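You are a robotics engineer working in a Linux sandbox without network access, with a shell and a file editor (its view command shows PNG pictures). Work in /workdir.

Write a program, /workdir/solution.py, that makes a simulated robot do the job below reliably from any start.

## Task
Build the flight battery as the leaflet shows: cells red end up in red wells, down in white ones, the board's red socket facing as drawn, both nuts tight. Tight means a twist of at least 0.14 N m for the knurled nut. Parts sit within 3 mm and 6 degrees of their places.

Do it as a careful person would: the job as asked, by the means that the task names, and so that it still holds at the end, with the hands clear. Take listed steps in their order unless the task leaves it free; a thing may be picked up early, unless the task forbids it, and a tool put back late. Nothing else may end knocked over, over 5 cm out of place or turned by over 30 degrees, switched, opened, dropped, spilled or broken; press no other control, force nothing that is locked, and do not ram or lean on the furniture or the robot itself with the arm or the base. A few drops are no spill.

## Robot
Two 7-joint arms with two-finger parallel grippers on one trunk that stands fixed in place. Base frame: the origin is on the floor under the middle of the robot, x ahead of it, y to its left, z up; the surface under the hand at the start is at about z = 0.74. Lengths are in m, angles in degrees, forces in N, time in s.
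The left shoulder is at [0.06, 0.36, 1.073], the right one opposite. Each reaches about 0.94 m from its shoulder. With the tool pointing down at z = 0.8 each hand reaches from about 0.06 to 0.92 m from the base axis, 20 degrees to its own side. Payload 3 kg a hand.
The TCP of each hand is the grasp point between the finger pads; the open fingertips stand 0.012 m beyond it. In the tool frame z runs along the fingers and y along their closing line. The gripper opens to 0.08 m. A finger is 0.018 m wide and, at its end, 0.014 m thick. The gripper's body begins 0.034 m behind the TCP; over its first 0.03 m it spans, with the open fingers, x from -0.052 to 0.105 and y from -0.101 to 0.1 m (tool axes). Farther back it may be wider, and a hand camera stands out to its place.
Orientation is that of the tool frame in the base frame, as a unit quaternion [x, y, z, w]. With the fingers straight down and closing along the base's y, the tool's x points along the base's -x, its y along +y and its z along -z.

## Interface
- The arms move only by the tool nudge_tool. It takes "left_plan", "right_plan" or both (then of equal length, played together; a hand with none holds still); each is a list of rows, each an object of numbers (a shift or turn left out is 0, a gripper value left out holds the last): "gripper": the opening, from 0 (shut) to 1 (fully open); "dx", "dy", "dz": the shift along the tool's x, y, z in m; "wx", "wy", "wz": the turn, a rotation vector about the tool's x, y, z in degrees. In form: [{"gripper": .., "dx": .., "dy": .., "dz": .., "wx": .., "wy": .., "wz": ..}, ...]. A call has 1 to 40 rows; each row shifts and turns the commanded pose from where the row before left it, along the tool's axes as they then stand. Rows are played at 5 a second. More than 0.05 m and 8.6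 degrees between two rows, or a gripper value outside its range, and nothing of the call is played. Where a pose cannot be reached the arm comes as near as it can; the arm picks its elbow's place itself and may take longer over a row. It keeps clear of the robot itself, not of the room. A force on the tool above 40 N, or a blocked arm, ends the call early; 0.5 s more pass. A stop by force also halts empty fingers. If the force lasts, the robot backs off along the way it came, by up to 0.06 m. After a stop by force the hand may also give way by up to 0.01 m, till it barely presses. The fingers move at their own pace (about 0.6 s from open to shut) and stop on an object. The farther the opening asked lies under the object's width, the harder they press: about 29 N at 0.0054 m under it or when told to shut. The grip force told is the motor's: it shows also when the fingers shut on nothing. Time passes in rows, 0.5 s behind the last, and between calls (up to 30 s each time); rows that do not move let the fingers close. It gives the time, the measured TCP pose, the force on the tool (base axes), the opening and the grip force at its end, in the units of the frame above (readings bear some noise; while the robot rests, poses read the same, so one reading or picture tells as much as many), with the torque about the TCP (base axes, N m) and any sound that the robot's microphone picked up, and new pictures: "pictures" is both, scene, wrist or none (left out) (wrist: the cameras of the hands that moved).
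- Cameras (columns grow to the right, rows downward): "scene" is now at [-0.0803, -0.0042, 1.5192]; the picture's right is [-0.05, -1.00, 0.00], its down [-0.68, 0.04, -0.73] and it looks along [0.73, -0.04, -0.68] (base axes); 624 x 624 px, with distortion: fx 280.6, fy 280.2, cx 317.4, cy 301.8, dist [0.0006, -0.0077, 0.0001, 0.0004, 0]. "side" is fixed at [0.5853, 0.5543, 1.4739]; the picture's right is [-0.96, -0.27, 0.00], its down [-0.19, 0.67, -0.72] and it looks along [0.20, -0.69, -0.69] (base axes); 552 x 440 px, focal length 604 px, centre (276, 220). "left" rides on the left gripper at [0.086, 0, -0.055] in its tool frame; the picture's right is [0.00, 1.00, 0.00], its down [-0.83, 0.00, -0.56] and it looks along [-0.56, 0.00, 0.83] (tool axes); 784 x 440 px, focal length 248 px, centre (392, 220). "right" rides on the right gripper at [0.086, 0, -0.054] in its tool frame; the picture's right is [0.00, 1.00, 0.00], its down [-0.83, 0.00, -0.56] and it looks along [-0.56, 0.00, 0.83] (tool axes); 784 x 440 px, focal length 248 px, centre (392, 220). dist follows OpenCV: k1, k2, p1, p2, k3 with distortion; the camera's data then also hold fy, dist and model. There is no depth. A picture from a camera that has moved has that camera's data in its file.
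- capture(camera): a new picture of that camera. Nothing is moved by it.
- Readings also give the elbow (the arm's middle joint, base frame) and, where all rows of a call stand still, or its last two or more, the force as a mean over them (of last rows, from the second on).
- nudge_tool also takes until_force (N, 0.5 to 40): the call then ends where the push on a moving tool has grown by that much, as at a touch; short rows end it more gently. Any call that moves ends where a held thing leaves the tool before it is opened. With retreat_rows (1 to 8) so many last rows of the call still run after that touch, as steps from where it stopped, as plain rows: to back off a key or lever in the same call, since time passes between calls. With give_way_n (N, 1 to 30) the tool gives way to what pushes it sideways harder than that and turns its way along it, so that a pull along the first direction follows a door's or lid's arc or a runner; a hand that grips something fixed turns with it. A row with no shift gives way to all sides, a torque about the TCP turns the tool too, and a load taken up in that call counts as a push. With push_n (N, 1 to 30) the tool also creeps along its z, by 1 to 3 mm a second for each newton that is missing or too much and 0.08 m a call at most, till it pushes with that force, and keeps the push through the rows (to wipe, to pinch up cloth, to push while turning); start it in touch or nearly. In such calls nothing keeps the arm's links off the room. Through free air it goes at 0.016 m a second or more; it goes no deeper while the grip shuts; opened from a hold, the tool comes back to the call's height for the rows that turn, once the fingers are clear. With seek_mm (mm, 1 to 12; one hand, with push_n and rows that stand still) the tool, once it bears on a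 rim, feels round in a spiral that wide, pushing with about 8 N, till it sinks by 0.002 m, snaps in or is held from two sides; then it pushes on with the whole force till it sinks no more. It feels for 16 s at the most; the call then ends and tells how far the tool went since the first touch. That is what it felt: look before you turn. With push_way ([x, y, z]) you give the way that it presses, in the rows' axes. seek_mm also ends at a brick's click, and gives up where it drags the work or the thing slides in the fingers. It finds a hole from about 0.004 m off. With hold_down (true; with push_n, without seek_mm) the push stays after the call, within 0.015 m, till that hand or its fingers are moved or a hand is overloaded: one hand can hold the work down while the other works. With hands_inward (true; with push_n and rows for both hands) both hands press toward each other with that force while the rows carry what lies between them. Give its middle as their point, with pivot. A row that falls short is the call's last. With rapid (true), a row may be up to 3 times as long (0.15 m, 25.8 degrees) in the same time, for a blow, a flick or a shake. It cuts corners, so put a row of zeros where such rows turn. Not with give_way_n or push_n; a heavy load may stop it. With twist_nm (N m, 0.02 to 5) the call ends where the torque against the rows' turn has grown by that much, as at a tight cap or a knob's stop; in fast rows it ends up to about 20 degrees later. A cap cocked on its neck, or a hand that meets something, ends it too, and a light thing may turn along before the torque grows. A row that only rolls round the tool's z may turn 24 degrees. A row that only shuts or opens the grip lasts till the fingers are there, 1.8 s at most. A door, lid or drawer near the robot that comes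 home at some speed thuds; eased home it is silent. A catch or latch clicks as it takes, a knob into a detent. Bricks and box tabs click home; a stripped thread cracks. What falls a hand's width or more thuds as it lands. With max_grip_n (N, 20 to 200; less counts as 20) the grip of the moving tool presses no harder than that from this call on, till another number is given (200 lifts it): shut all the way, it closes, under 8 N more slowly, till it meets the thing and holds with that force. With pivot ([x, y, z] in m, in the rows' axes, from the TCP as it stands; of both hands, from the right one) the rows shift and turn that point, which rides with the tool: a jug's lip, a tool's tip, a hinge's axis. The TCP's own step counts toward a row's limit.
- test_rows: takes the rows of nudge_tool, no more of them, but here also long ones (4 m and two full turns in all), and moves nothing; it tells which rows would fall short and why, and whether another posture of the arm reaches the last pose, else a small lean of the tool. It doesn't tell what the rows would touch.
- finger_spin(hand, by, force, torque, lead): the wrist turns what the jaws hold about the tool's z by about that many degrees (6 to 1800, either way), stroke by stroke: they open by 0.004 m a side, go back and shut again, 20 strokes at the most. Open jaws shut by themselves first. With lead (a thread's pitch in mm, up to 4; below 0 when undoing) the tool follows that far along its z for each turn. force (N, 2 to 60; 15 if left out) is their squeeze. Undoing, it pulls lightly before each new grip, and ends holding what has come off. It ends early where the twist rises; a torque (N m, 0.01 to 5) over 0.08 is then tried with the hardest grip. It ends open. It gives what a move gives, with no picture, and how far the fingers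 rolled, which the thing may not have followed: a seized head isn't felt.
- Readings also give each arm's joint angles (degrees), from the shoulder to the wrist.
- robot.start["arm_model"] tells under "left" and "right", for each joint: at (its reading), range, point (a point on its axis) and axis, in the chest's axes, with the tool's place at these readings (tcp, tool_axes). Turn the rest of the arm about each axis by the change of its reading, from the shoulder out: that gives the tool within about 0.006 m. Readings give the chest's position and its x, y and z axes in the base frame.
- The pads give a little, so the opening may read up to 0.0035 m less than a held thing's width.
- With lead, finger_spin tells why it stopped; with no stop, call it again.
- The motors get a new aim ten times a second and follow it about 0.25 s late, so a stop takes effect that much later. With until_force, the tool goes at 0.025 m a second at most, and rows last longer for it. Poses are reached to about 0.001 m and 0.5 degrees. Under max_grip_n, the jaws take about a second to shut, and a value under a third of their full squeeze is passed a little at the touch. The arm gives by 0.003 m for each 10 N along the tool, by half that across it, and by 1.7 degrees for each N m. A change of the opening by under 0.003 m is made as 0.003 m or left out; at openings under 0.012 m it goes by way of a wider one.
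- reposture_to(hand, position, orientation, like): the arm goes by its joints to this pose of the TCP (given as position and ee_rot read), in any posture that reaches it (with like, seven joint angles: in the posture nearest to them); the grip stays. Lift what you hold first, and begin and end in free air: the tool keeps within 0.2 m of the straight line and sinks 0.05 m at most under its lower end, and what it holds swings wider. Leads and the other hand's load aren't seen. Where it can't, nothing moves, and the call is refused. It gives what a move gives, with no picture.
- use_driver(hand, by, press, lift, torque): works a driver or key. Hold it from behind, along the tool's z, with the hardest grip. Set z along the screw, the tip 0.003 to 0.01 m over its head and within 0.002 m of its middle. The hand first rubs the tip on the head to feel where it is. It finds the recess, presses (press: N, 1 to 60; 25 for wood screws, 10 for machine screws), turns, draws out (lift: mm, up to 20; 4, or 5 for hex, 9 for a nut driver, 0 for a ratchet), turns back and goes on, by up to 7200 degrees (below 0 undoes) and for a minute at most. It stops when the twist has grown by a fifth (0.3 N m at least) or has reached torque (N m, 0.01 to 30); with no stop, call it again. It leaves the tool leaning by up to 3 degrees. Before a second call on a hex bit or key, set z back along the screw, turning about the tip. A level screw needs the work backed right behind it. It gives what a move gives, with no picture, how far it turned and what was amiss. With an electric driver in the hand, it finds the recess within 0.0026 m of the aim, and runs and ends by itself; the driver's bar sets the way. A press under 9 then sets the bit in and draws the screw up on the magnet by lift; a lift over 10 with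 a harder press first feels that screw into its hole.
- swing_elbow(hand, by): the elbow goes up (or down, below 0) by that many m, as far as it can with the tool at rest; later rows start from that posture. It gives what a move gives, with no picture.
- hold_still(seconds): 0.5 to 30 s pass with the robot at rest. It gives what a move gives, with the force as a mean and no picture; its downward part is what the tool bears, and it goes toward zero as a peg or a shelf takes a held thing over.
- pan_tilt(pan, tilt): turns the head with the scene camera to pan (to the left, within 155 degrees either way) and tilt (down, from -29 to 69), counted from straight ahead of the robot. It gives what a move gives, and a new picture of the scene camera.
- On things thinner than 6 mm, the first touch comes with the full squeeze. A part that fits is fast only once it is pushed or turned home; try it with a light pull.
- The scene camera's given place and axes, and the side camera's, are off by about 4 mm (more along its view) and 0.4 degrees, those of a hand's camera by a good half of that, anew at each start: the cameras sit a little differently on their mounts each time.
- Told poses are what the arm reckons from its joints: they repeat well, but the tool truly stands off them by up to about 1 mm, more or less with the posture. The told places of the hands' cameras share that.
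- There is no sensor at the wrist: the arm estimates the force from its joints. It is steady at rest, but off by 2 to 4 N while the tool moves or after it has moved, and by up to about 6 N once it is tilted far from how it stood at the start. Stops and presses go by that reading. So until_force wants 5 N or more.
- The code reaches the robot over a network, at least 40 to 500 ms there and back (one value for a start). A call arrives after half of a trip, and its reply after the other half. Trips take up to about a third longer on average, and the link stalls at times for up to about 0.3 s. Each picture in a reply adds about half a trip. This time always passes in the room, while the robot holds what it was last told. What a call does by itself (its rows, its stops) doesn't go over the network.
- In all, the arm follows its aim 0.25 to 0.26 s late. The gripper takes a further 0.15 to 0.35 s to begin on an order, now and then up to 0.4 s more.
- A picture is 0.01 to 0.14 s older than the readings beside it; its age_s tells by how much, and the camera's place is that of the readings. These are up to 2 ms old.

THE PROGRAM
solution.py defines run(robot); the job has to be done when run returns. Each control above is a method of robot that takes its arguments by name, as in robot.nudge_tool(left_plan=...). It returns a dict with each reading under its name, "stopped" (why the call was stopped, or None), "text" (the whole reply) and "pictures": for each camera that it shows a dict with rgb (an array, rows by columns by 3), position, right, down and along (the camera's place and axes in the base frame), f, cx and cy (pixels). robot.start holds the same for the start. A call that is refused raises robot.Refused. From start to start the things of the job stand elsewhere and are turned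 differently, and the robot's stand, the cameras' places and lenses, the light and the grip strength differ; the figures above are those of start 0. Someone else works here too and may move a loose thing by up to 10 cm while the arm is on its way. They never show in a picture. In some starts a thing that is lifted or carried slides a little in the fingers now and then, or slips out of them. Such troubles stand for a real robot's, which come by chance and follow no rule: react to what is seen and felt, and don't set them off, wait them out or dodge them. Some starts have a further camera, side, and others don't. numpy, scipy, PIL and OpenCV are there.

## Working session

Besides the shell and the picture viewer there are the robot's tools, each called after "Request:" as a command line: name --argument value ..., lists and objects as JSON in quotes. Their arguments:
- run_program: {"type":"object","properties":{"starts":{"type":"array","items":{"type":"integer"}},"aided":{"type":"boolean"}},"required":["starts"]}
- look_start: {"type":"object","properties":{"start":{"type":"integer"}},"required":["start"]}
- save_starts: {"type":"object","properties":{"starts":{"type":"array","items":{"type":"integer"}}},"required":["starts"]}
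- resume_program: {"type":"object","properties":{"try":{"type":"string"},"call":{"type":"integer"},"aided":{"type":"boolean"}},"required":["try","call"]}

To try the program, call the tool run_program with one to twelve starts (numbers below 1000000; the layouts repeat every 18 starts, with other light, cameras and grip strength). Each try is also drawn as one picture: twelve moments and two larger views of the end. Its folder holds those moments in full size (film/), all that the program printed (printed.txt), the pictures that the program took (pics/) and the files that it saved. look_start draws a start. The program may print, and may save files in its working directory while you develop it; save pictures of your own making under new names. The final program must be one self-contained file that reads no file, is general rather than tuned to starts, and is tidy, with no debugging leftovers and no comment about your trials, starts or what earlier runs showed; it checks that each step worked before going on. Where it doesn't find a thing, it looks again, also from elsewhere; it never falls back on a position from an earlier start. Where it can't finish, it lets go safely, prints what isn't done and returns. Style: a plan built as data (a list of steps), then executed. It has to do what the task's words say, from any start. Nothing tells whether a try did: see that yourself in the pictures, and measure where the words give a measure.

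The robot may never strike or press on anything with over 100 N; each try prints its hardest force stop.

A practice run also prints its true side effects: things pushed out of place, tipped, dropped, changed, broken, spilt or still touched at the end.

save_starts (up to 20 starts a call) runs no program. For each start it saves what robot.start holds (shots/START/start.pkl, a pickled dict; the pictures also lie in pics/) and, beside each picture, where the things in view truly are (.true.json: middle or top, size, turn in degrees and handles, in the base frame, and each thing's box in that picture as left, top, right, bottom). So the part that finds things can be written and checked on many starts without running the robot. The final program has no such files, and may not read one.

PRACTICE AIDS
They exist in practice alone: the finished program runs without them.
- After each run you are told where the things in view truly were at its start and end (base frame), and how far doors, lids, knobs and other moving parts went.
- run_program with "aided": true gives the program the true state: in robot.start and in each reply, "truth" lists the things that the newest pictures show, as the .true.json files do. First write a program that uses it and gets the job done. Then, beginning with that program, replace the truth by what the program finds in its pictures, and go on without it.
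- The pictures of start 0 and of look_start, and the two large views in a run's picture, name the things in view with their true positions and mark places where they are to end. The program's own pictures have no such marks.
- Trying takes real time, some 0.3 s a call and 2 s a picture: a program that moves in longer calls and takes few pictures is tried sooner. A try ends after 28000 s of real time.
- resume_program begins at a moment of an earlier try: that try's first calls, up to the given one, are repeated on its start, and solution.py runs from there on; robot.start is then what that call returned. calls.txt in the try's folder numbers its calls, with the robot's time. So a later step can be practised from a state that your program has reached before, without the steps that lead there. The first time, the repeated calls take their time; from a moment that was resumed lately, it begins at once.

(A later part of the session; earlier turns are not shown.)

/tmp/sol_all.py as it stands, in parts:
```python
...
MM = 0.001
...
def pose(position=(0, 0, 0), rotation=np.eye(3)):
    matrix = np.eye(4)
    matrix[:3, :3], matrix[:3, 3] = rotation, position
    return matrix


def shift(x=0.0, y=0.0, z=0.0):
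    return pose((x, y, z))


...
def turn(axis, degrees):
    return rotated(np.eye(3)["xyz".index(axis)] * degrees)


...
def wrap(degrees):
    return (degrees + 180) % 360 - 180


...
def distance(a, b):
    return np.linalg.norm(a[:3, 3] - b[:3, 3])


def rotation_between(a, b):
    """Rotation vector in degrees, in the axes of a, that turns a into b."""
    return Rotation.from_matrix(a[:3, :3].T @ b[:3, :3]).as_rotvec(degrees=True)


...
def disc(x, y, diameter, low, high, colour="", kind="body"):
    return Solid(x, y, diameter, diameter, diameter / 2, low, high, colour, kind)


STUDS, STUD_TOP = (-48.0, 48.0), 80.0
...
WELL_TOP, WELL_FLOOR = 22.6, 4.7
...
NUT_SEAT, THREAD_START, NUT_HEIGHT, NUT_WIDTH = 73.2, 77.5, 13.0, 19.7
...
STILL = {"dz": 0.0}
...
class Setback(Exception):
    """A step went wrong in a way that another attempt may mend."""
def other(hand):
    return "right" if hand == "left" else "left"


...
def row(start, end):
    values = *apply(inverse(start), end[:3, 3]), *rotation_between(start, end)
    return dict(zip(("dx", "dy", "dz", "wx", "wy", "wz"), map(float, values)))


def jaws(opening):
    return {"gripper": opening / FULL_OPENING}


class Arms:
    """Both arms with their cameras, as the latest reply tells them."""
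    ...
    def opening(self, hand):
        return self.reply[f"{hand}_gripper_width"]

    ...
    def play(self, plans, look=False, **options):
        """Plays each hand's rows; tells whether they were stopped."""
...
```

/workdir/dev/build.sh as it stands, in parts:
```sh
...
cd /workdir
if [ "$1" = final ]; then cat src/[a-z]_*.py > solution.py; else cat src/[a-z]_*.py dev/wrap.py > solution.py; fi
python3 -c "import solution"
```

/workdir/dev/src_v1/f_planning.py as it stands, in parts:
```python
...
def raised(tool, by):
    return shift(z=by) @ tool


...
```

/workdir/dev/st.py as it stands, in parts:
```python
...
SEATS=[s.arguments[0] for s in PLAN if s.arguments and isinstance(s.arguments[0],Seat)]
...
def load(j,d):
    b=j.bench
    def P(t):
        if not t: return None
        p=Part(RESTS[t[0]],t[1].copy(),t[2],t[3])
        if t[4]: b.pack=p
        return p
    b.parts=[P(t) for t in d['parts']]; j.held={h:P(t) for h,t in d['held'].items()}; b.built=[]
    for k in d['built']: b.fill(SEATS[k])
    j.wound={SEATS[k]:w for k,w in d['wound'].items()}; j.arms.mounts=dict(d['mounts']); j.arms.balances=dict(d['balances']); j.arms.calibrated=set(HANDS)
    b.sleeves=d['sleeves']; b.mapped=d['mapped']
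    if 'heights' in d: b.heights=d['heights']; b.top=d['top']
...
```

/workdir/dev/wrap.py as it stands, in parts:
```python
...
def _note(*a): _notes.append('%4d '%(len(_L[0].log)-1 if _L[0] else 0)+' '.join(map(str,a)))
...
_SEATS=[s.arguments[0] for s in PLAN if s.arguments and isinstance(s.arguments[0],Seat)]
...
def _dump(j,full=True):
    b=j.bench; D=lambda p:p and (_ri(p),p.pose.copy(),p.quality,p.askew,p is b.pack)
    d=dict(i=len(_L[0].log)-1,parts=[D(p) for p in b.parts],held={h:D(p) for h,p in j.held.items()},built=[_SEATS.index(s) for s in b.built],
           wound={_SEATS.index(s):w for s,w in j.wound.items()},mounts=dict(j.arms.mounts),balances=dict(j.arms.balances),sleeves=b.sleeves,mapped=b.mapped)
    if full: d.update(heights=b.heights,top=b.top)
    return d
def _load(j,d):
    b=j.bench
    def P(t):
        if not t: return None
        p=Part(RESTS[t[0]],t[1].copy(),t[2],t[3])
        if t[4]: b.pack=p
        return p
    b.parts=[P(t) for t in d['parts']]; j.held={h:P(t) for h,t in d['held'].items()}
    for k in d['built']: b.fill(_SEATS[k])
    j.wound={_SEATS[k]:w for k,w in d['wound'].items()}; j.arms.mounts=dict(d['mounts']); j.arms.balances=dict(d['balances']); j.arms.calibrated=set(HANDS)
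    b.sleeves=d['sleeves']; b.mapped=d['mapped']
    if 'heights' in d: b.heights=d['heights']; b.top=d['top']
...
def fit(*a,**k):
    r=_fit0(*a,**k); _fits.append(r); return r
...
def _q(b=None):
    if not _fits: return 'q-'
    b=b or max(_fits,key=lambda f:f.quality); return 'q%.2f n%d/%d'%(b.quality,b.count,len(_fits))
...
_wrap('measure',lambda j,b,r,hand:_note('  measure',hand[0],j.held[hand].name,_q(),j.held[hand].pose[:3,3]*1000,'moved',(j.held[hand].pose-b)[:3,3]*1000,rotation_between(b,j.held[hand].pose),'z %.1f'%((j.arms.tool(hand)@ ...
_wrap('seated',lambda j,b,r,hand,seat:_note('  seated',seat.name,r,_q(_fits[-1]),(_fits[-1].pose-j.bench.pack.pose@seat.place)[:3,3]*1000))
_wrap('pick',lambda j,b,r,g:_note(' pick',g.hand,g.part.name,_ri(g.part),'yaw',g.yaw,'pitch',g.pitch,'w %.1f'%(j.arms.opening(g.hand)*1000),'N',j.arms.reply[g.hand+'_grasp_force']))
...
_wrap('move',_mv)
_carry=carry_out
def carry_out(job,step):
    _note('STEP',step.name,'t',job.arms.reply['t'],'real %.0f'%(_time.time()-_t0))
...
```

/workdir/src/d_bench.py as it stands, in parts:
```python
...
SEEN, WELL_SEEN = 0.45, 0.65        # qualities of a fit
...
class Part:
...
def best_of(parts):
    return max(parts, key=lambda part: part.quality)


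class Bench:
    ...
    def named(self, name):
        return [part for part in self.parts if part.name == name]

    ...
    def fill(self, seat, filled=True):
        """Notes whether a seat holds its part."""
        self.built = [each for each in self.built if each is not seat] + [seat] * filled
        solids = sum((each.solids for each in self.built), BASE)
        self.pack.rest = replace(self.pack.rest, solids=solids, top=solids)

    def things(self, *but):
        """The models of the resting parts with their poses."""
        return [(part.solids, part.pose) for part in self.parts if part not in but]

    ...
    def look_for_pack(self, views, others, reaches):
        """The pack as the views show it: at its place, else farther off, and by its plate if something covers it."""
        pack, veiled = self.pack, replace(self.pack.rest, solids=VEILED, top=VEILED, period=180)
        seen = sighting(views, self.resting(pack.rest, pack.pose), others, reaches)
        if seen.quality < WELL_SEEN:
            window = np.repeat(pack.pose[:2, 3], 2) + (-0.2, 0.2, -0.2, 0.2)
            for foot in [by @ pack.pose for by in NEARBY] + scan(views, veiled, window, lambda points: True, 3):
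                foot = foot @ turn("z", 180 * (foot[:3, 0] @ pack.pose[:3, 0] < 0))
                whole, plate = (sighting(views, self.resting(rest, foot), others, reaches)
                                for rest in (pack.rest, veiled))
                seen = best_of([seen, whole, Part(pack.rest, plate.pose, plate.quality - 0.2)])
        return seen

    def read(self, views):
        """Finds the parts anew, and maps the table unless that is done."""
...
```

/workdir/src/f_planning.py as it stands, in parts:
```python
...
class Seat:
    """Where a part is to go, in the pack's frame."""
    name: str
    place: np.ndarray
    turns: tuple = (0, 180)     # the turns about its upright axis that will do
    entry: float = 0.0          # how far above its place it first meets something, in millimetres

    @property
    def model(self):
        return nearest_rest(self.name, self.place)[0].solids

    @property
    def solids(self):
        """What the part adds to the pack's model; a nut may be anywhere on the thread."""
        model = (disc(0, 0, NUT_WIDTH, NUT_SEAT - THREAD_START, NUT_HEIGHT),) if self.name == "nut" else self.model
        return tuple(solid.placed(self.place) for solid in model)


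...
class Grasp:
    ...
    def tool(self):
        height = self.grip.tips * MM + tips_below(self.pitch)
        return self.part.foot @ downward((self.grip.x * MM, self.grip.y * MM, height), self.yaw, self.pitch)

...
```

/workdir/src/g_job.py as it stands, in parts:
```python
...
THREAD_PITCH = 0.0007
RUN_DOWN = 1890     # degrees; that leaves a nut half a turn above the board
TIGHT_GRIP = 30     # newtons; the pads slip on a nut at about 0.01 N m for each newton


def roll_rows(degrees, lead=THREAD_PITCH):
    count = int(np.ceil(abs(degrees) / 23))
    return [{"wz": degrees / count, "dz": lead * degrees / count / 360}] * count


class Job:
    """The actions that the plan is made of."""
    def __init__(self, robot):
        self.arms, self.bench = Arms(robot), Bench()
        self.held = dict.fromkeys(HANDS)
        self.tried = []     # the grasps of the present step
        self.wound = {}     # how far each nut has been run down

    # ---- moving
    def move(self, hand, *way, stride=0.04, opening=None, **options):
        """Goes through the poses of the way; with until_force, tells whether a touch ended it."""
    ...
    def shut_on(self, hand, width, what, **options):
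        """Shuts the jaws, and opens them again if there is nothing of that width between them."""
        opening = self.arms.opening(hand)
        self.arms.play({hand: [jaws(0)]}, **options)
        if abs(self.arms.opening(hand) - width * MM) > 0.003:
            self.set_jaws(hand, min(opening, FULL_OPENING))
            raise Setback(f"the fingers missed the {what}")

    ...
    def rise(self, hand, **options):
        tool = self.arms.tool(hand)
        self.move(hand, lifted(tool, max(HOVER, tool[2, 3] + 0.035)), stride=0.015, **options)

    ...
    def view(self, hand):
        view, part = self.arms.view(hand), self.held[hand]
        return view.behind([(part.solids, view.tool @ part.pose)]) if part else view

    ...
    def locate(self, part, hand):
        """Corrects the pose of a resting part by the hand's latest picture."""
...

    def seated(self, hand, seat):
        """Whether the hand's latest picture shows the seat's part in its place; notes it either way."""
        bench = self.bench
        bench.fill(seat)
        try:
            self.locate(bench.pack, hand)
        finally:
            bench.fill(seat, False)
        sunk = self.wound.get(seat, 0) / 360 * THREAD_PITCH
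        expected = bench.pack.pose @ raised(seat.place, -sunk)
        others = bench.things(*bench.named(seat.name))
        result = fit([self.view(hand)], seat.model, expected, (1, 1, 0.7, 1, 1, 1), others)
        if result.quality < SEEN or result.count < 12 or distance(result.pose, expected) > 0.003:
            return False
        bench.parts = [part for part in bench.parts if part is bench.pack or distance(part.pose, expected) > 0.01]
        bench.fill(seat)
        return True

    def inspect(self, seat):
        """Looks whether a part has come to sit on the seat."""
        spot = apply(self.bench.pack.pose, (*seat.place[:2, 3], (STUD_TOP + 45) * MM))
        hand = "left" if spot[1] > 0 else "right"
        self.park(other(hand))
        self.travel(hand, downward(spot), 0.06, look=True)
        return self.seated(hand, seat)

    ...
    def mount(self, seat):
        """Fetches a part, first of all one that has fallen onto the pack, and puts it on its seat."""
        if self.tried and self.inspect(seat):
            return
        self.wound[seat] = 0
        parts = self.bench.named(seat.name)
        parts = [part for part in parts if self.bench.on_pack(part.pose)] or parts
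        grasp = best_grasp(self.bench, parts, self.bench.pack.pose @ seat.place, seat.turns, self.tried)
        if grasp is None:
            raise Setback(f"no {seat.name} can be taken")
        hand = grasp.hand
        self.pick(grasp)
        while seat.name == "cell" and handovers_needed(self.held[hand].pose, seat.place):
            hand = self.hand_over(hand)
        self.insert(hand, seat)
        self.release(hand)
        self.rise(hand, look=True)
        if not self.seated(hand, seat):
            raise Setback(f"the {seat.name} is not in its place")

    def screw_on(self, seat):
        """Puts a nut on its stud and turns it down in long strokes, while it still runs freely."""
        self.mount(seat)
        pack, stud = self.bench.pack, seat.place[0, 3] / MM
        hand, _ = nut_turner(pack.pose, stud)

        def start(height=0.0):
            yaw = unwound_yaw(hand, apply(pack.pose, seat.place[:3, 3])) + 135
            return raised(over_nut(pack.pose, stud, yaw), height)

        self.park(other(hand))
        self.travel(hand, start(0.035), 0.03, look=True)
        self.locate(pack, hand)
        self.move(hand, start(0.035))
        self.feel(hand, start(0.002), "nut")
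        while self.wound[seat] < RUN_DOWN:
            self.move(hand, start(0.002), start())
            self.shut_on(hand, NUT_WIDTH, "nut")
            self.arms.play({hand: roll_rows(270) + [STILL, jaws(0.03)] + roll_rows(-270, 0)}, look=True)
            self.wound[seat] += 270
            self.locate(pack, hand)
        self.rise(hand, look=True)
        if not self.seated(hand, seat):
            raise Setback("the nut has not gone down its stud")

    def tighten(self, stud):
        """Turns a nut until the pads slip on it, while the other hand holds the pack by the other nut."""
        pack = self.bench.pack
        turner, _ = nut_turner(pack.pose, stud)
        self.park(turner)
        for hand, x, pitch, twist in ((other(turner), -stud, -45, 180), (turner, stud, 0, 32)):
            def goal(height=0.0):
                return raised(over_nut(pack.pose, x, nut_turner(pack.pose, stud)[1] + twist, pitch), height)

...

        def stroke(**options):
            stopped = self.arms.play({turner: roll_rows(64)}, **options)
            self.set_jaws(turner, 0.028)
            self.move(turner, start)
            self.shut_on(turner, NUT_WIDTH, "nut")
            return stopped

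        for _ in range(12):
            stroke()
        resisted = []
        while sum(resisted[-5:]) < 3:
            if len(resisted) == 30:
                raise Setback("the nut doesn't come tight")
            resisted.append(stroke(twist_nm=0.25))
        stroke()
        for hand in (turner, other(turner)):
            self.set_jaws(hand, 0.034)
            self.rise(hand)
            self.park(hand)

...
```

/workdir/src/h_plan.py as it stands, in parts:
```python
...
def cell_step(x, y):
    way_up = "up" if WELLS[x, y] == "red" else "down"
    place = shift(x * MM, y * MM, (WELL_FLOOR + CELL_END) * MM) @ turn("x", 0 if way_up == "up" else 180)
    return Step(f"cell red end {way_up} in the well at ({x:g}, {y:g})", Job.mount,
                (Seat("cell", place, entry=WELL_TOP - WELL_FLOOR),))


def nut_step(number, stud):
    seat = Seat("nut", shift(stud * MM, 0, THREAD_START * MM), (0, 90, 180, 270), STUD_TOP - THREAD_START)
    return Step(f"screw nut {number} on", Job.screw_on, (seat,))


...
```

View /workdir/view/a.png

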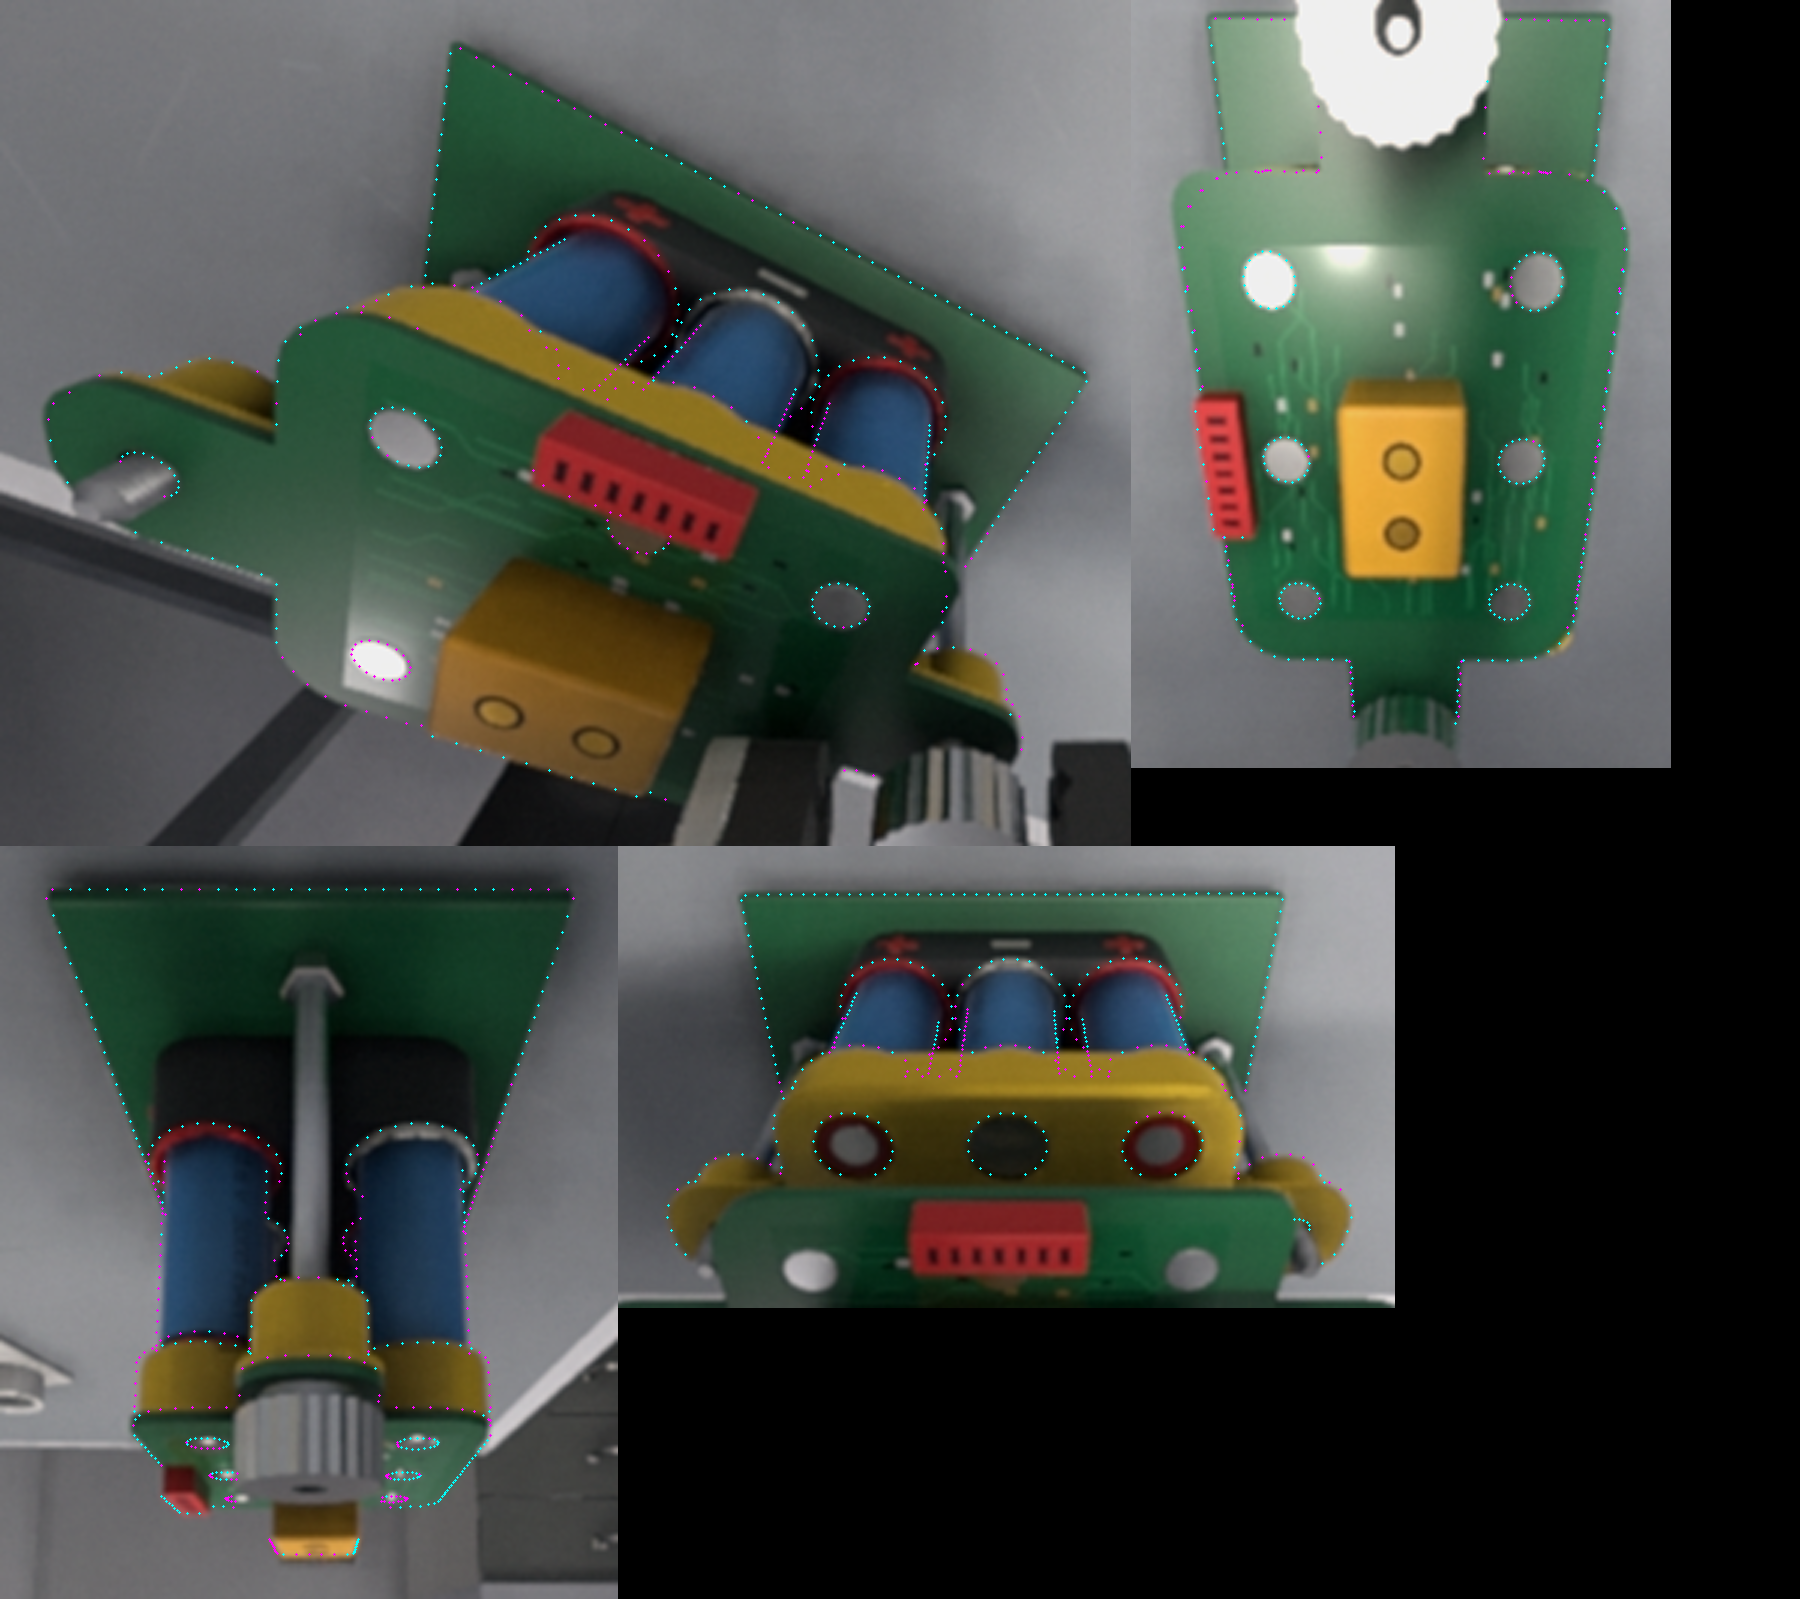

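```bash
cd /workdir; python3 - <<'EOF'
def sub(f,a,b):
    s=open(f).read(); assert s.count(a)==1,(f,a,s.count(a)); open(f,'w').write(s.replace(a,b))
sub('src/d_bench.py','''Part(pack.rest, plate.pose, plate.quality - 0.2)])''','''Part(pack.rest, plate.pose, min(plate.quality - 0.2, SEEN + 0.03))])''')
s=open('src/g_job.py').read()
a=s.index('    def seated(self'); b=s.index('    def inspect(self')
s=s[:a]+'''    def seated(self, hand, seat):
        """Whether the hand's latest picture shows the seat's part in its place; notes it either way."""
        bench = self.bench
        bench.fill(seat)
        try:
            self.locate(bench.pack, hand)
        finally:
            bench.fill(seat, False)
        place, others = bench.pack.pose @ seat.place, bench.things(*bench.named(seat.name))
        seen = best_of(fit([self.view(hand)], seat.model, raised(place, -depth * MM), (0.6, 0.6, 1, 1, 1, 1), others)
                       for depth in np.arange(0, seat.thread + 1, 2))
        x, y, z = (seen.pose - place)[:3, 3] / MM
        if seen.quality < SEEN or seen.count < 12 or np.hypot(x, y) > 2.5 or not -seat.thread - 2 < z < 2:
            return False
        bench.parts = [part for part in bench.parts if part is bench.pack or distance(part.pose, place) > 0.01]
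        bench.fill(seat)
        self.depths[seat] = -z * MM
        return True

'''+s[b:]
a=s.index('        while self.wound[seat] < RUN_DOWN:'); b=s.index('    def tighten(self')
s=s[:a]+'''        depth = self.depths[seat] + 0.4 * MM if self.depths[seat] > MM else 0
        for _ in range(RUN_DOWN - round(depth / (THREAD_PITCH * 0.75))):
            self.move(hand, start(0.002), start())
            self.shut_on(hand, NUT_WIDTH, "nut")
            self.arms.play({hand: roll_rows(270) + [STILL, jaws(0.03)] + roll_rows(-270, 0)}, look=True)
            self.locate(pack, hand)
        self.rise(hand, look=True)
        if not self.seated(hand, seat) or self.depths[seat] < (seat.thread - 2) * MM:
            raise Setback("the nut has not gone down its stud")

'''+s[b:]
a=s.index('        def stroke(**options):'); b=s.index('        for hand in (turner, other(turner)):')
s=s[:a]+'''        def stroke(rows, **options):
            stopped = self.arms.play({turner: rows}, **options)
            now = self.arms.tool(turner)
            angle = rotation_between(start, now)[2]
            self.arms.play({turner: [jaws(0.028), row(now, start @ turn("z", angle)), *roll_rows(-angle, 0), STILL]})
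            self.shut_on(turner, NUT_WIDTH, "nut")
            return stopped

        def resists():
            return all(stroke([{"wz": 3.0}] * 8, twist_nm=TWIST) for _ in range(3))

        for count in range(1, MOST_STROKES + 1):
            stroke(roll_rows(64))
            if count >= LEAST_STROKES and resists():
                break
        else:
            raise Setback("the nut doesn't come tight")
'''+s[b:]
open('src/g_job.py','w').write(s)
sub('src/g_job.py','''RUN_DOWN = 1890     # degrees; that leaves a nut half a turn above the board
TIGHT_GRIP = 30     # newtons; the pads slip on a nut at about 0.01 N m for each newton
''','''RUN_DOWN = 7        # strokes of three quarters of a turn; they leave a nut just above the board
LEAST_STROKES, MOST_STROKES = 13, 30    # of the short ones that seat it and draw it tight
TIGHT_GRIP = 40     # newtons; the pads slip on a nut before its thread can strip
TWIST = 0.2         # newton metres that a tight nut has to withstand
''')
sub('src/g_job.py','''        self.wound = {}     # how far each nut has been run down
''','''        self.depths = {}    # how far below its seat's place each part was last seen
''')
sub('src/g_job.py','''        self.wound[seat] = 0
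''','')
sub('src/g_job.py','''    count = int(np.ceil(abs(degrees) / 23))''','''    count = int(abs(degrees) / 23) + 1''')
sub('src/f_planning.py','''    turns: tuple = (0, 180)     # the turns about its upright axis that will do
    entry: float = 0.0          # how far above its place it first meets something, in millimetres
''','''    turns: tuple    # the turns about its upright axis that will do
    entry: float    # how far above its place it first meets something, in millimetres
    thread: float = 0.0     # how far it is then screwed down
''')
sub('src/f_planning.py','''        model = (disc(0, 0, NUT_WIDTH, NUT_SEAT - THREAD_START, NUT_HEIGHT),) if self.name == "nut" else self.model
''','''        model = (disc(0, 0, NUT_WIDTH, -self.thread, NUT_HEIGHT),) if self.thread else self.model
''')
sub('src/h_plan.py','''(Seat("cell", place, entry=WELL_TOP - WELL_FLOOR),))''','''(Seat("cell", place, (0, 180), WELL_TOP - WELL_FLOOR),))''')
sub('src/h_plan.py','''    seat = Seat("nut", shift(stud * MM, 0, THREAD_START * MM), (0, 90, 180, 270), STUD_TOP - THREAD_START)
''','''    place = shift(stud * MM, 0, THREAD_START * MM)
    seat = Seat("nut", place, (0, 90, 180, 270), STUD_TOP - THREAD_START, THREAD_START - NUT_SEAT)
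''')
for f in ('dev/wrap.py',):
    s=open(f).read()
    s=s.replace("wound={_SEATS.index(s):w for s,w in j.wound.items()},","").replace("j.wound={_SEATS[k]:w for k,w in d['wound'].items()}; ","j.depths={}; ")
    s=s.replace("""_q(_fits[-1]),(_fits[-1].pose-j.bench.pack.pose@seat.place)[:3,3]*1000))""","""_q(_sf(seat)),(_sf(seat).pose-j.bench.pack.pose@seat.place)[:3,3]*1000))
def _sf(seat): return max(_fits[-3 if seat.thread else -1:],key=lambda f:f.quality)""")
    s=s.replace("_carry=carry_out\n","""_DROP=dict(p=0,rng=None,left=None,most=4,names=('cell','nut','spacer','board','base'),rows=(3,16))
_take=Job.take
def _tk(j,hand,part,tool):
    _take(j,hand,part,tool); D=_DROP
    if D['rng'] is None: D['rng']=np.random.default_rng(int(abs(j.arms.robot.start['left_position'][0]*1e5)+abs(j.arms.robot.start['t']*10))+D.get('seed',0))
    p=D['p'].get(part.name,0) if isinstance(D['p'],dict) else D['p']
    D['left']=int(D['rng'].integers(*D['rows'])) if D['most']>0 and D['rng'].random()<p else None; D['hand']=hand
Job.take=_tk
_play=Arms.play
def _pl(a,plans,look=False,**o):
    D=_DROP; h=D.get('hand')
    if D['left'] is not None and list(plans)==[h]:
        rows=plans[h]
        if any('gripper' in r for r in rows): D['left']=None
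        elif len(rows)>D['left']:
            k=D['left']; D['left']=None; D['most']-=1; w=a.opening(h)
            _play(a,{h:rows[:k]+[jaws(min(w+0.006,0.08)),STILL,STILL,jaws(0)]}); _note('DROP at',a.tool(h)[:3,3]*1000)
            a.reply['stopped']='the thing has left the tool'; return True
        else: D['left']-=len(rows)
    return _play(a,plans,look,**o)
Arms.play=_pl
_carry=carry_out
""")
    open(f,'w').write(s)
s=open('dev/st.py').read(); s=s.replace("j.wound={SEATS[k]:w for k,w in d['wound'].items()}; ",""); open('dev/st.py','w').write(s)
EOF
sed -n '/def screw_on/,/def stand_clear/p' src/g_job.py; dev/build.sh
```

```text
    def screw_on(self, seat):
        """Puts a nut on its stud and turns it down in long strokes, while it still runs freely."""
        self.mount(seat)
        pack, stud = self.bench.pack, seat.place[0, 3] / MM
        hand, _ = nut_turner(pack.pose, stud)

        def start(height=0.0):
            yaw = unwound_yaw(hand, apply(pack.pose, seat.place[:3, 3])) + 135
            return raised(over_nut(pack.pose, stud, yaw), height)

        self.park(other(hand))
        self.travel(hand, start(0.035), 0.03, look=True)
        self.locate(pack, hand)
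        self.move(hand, start(0.035))
        self.feel(hand, start(0.002), "nut")
        depth = self.depths[seat] + 0.4 * MM if self.depths[seat] > MM else 0
        for _ in range(RUN_DOWN - round(depth / (THREAD_PITCH * 0.75))):
            self.move(hand, start(0.002), start())
            self.shut_on(hand, NUT_WIDTH, "nut")
            self.arms.play({hand: roll_rows(270) + [STILL, jaws(0.03)] + roll_rows(-270, 0)}, look=True)
            self.locate(pack, hand)
        self.rise(hand, look=True)
        if not self.seated(hand, seat) or self.depths[seat] < (seat.thread - 2) * MM:
            raise Setback("the nut has not gone down its stud")

    def tighten(self, stud):
        """Turns a nut until the pads slip on it, while the other hand holds the pack by the other nut."""
        pack = self.bench.pack
        turner, _ = nut_turner(pack.pose, stud)
        self.park(turner)
        for hand, x, pitch, twist in ((other(turner), -stud, -45, 180), (turner, stud, 0, 32)):
            def goal(height=0.0):
                return raised(over_nut(pack.pose, x, nut_turner(pack.pose, stud)[1] + twist, pitch), height)

            self.travel(hand, goal(0.035), 0.034, look=True)
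            self.locate(pack, hand)
            self.move(hand, goal(0.035))
            self.feel(hand, goal(), "nut")
            self.shut_on(hand, NUT_WIDTH, "nut", max_grip_n=TIGHT_GRIP)
        start = self.arms.tool(turner)

        def stroke(rows, **options):
            stopped = self.arms.play({turner: rows}, **options)
            now = self.arms.tool(turner)
            angle = rotation_between(start, now)[2]
            self.arms.play({turner: [jaws(0.028), row(now, start @ turn("z", angle)), *roll_rows(-angle, 0), STILL]})
            self.shut_on(turner, NUT_WIDTH, "nut")
            return stopped

        def resists():
            return all(stroke([{"wz": 3.0}] * 8, twist_nm=TWIST) for _ in range(3))

        for count in range(1, MOST_STROKES + 1):
            stroke(roll_rows(64))
            if count >= LEAST_STROKES and resists():
                break
        else:
            raise Setback("the nut doesn't come tight")
        for hand in (turner, other(turner)):
            self.set_jaws(hand, 0.034)
            self.rise(hand)
            self.park(hand)

    def stand_clear(self):
```

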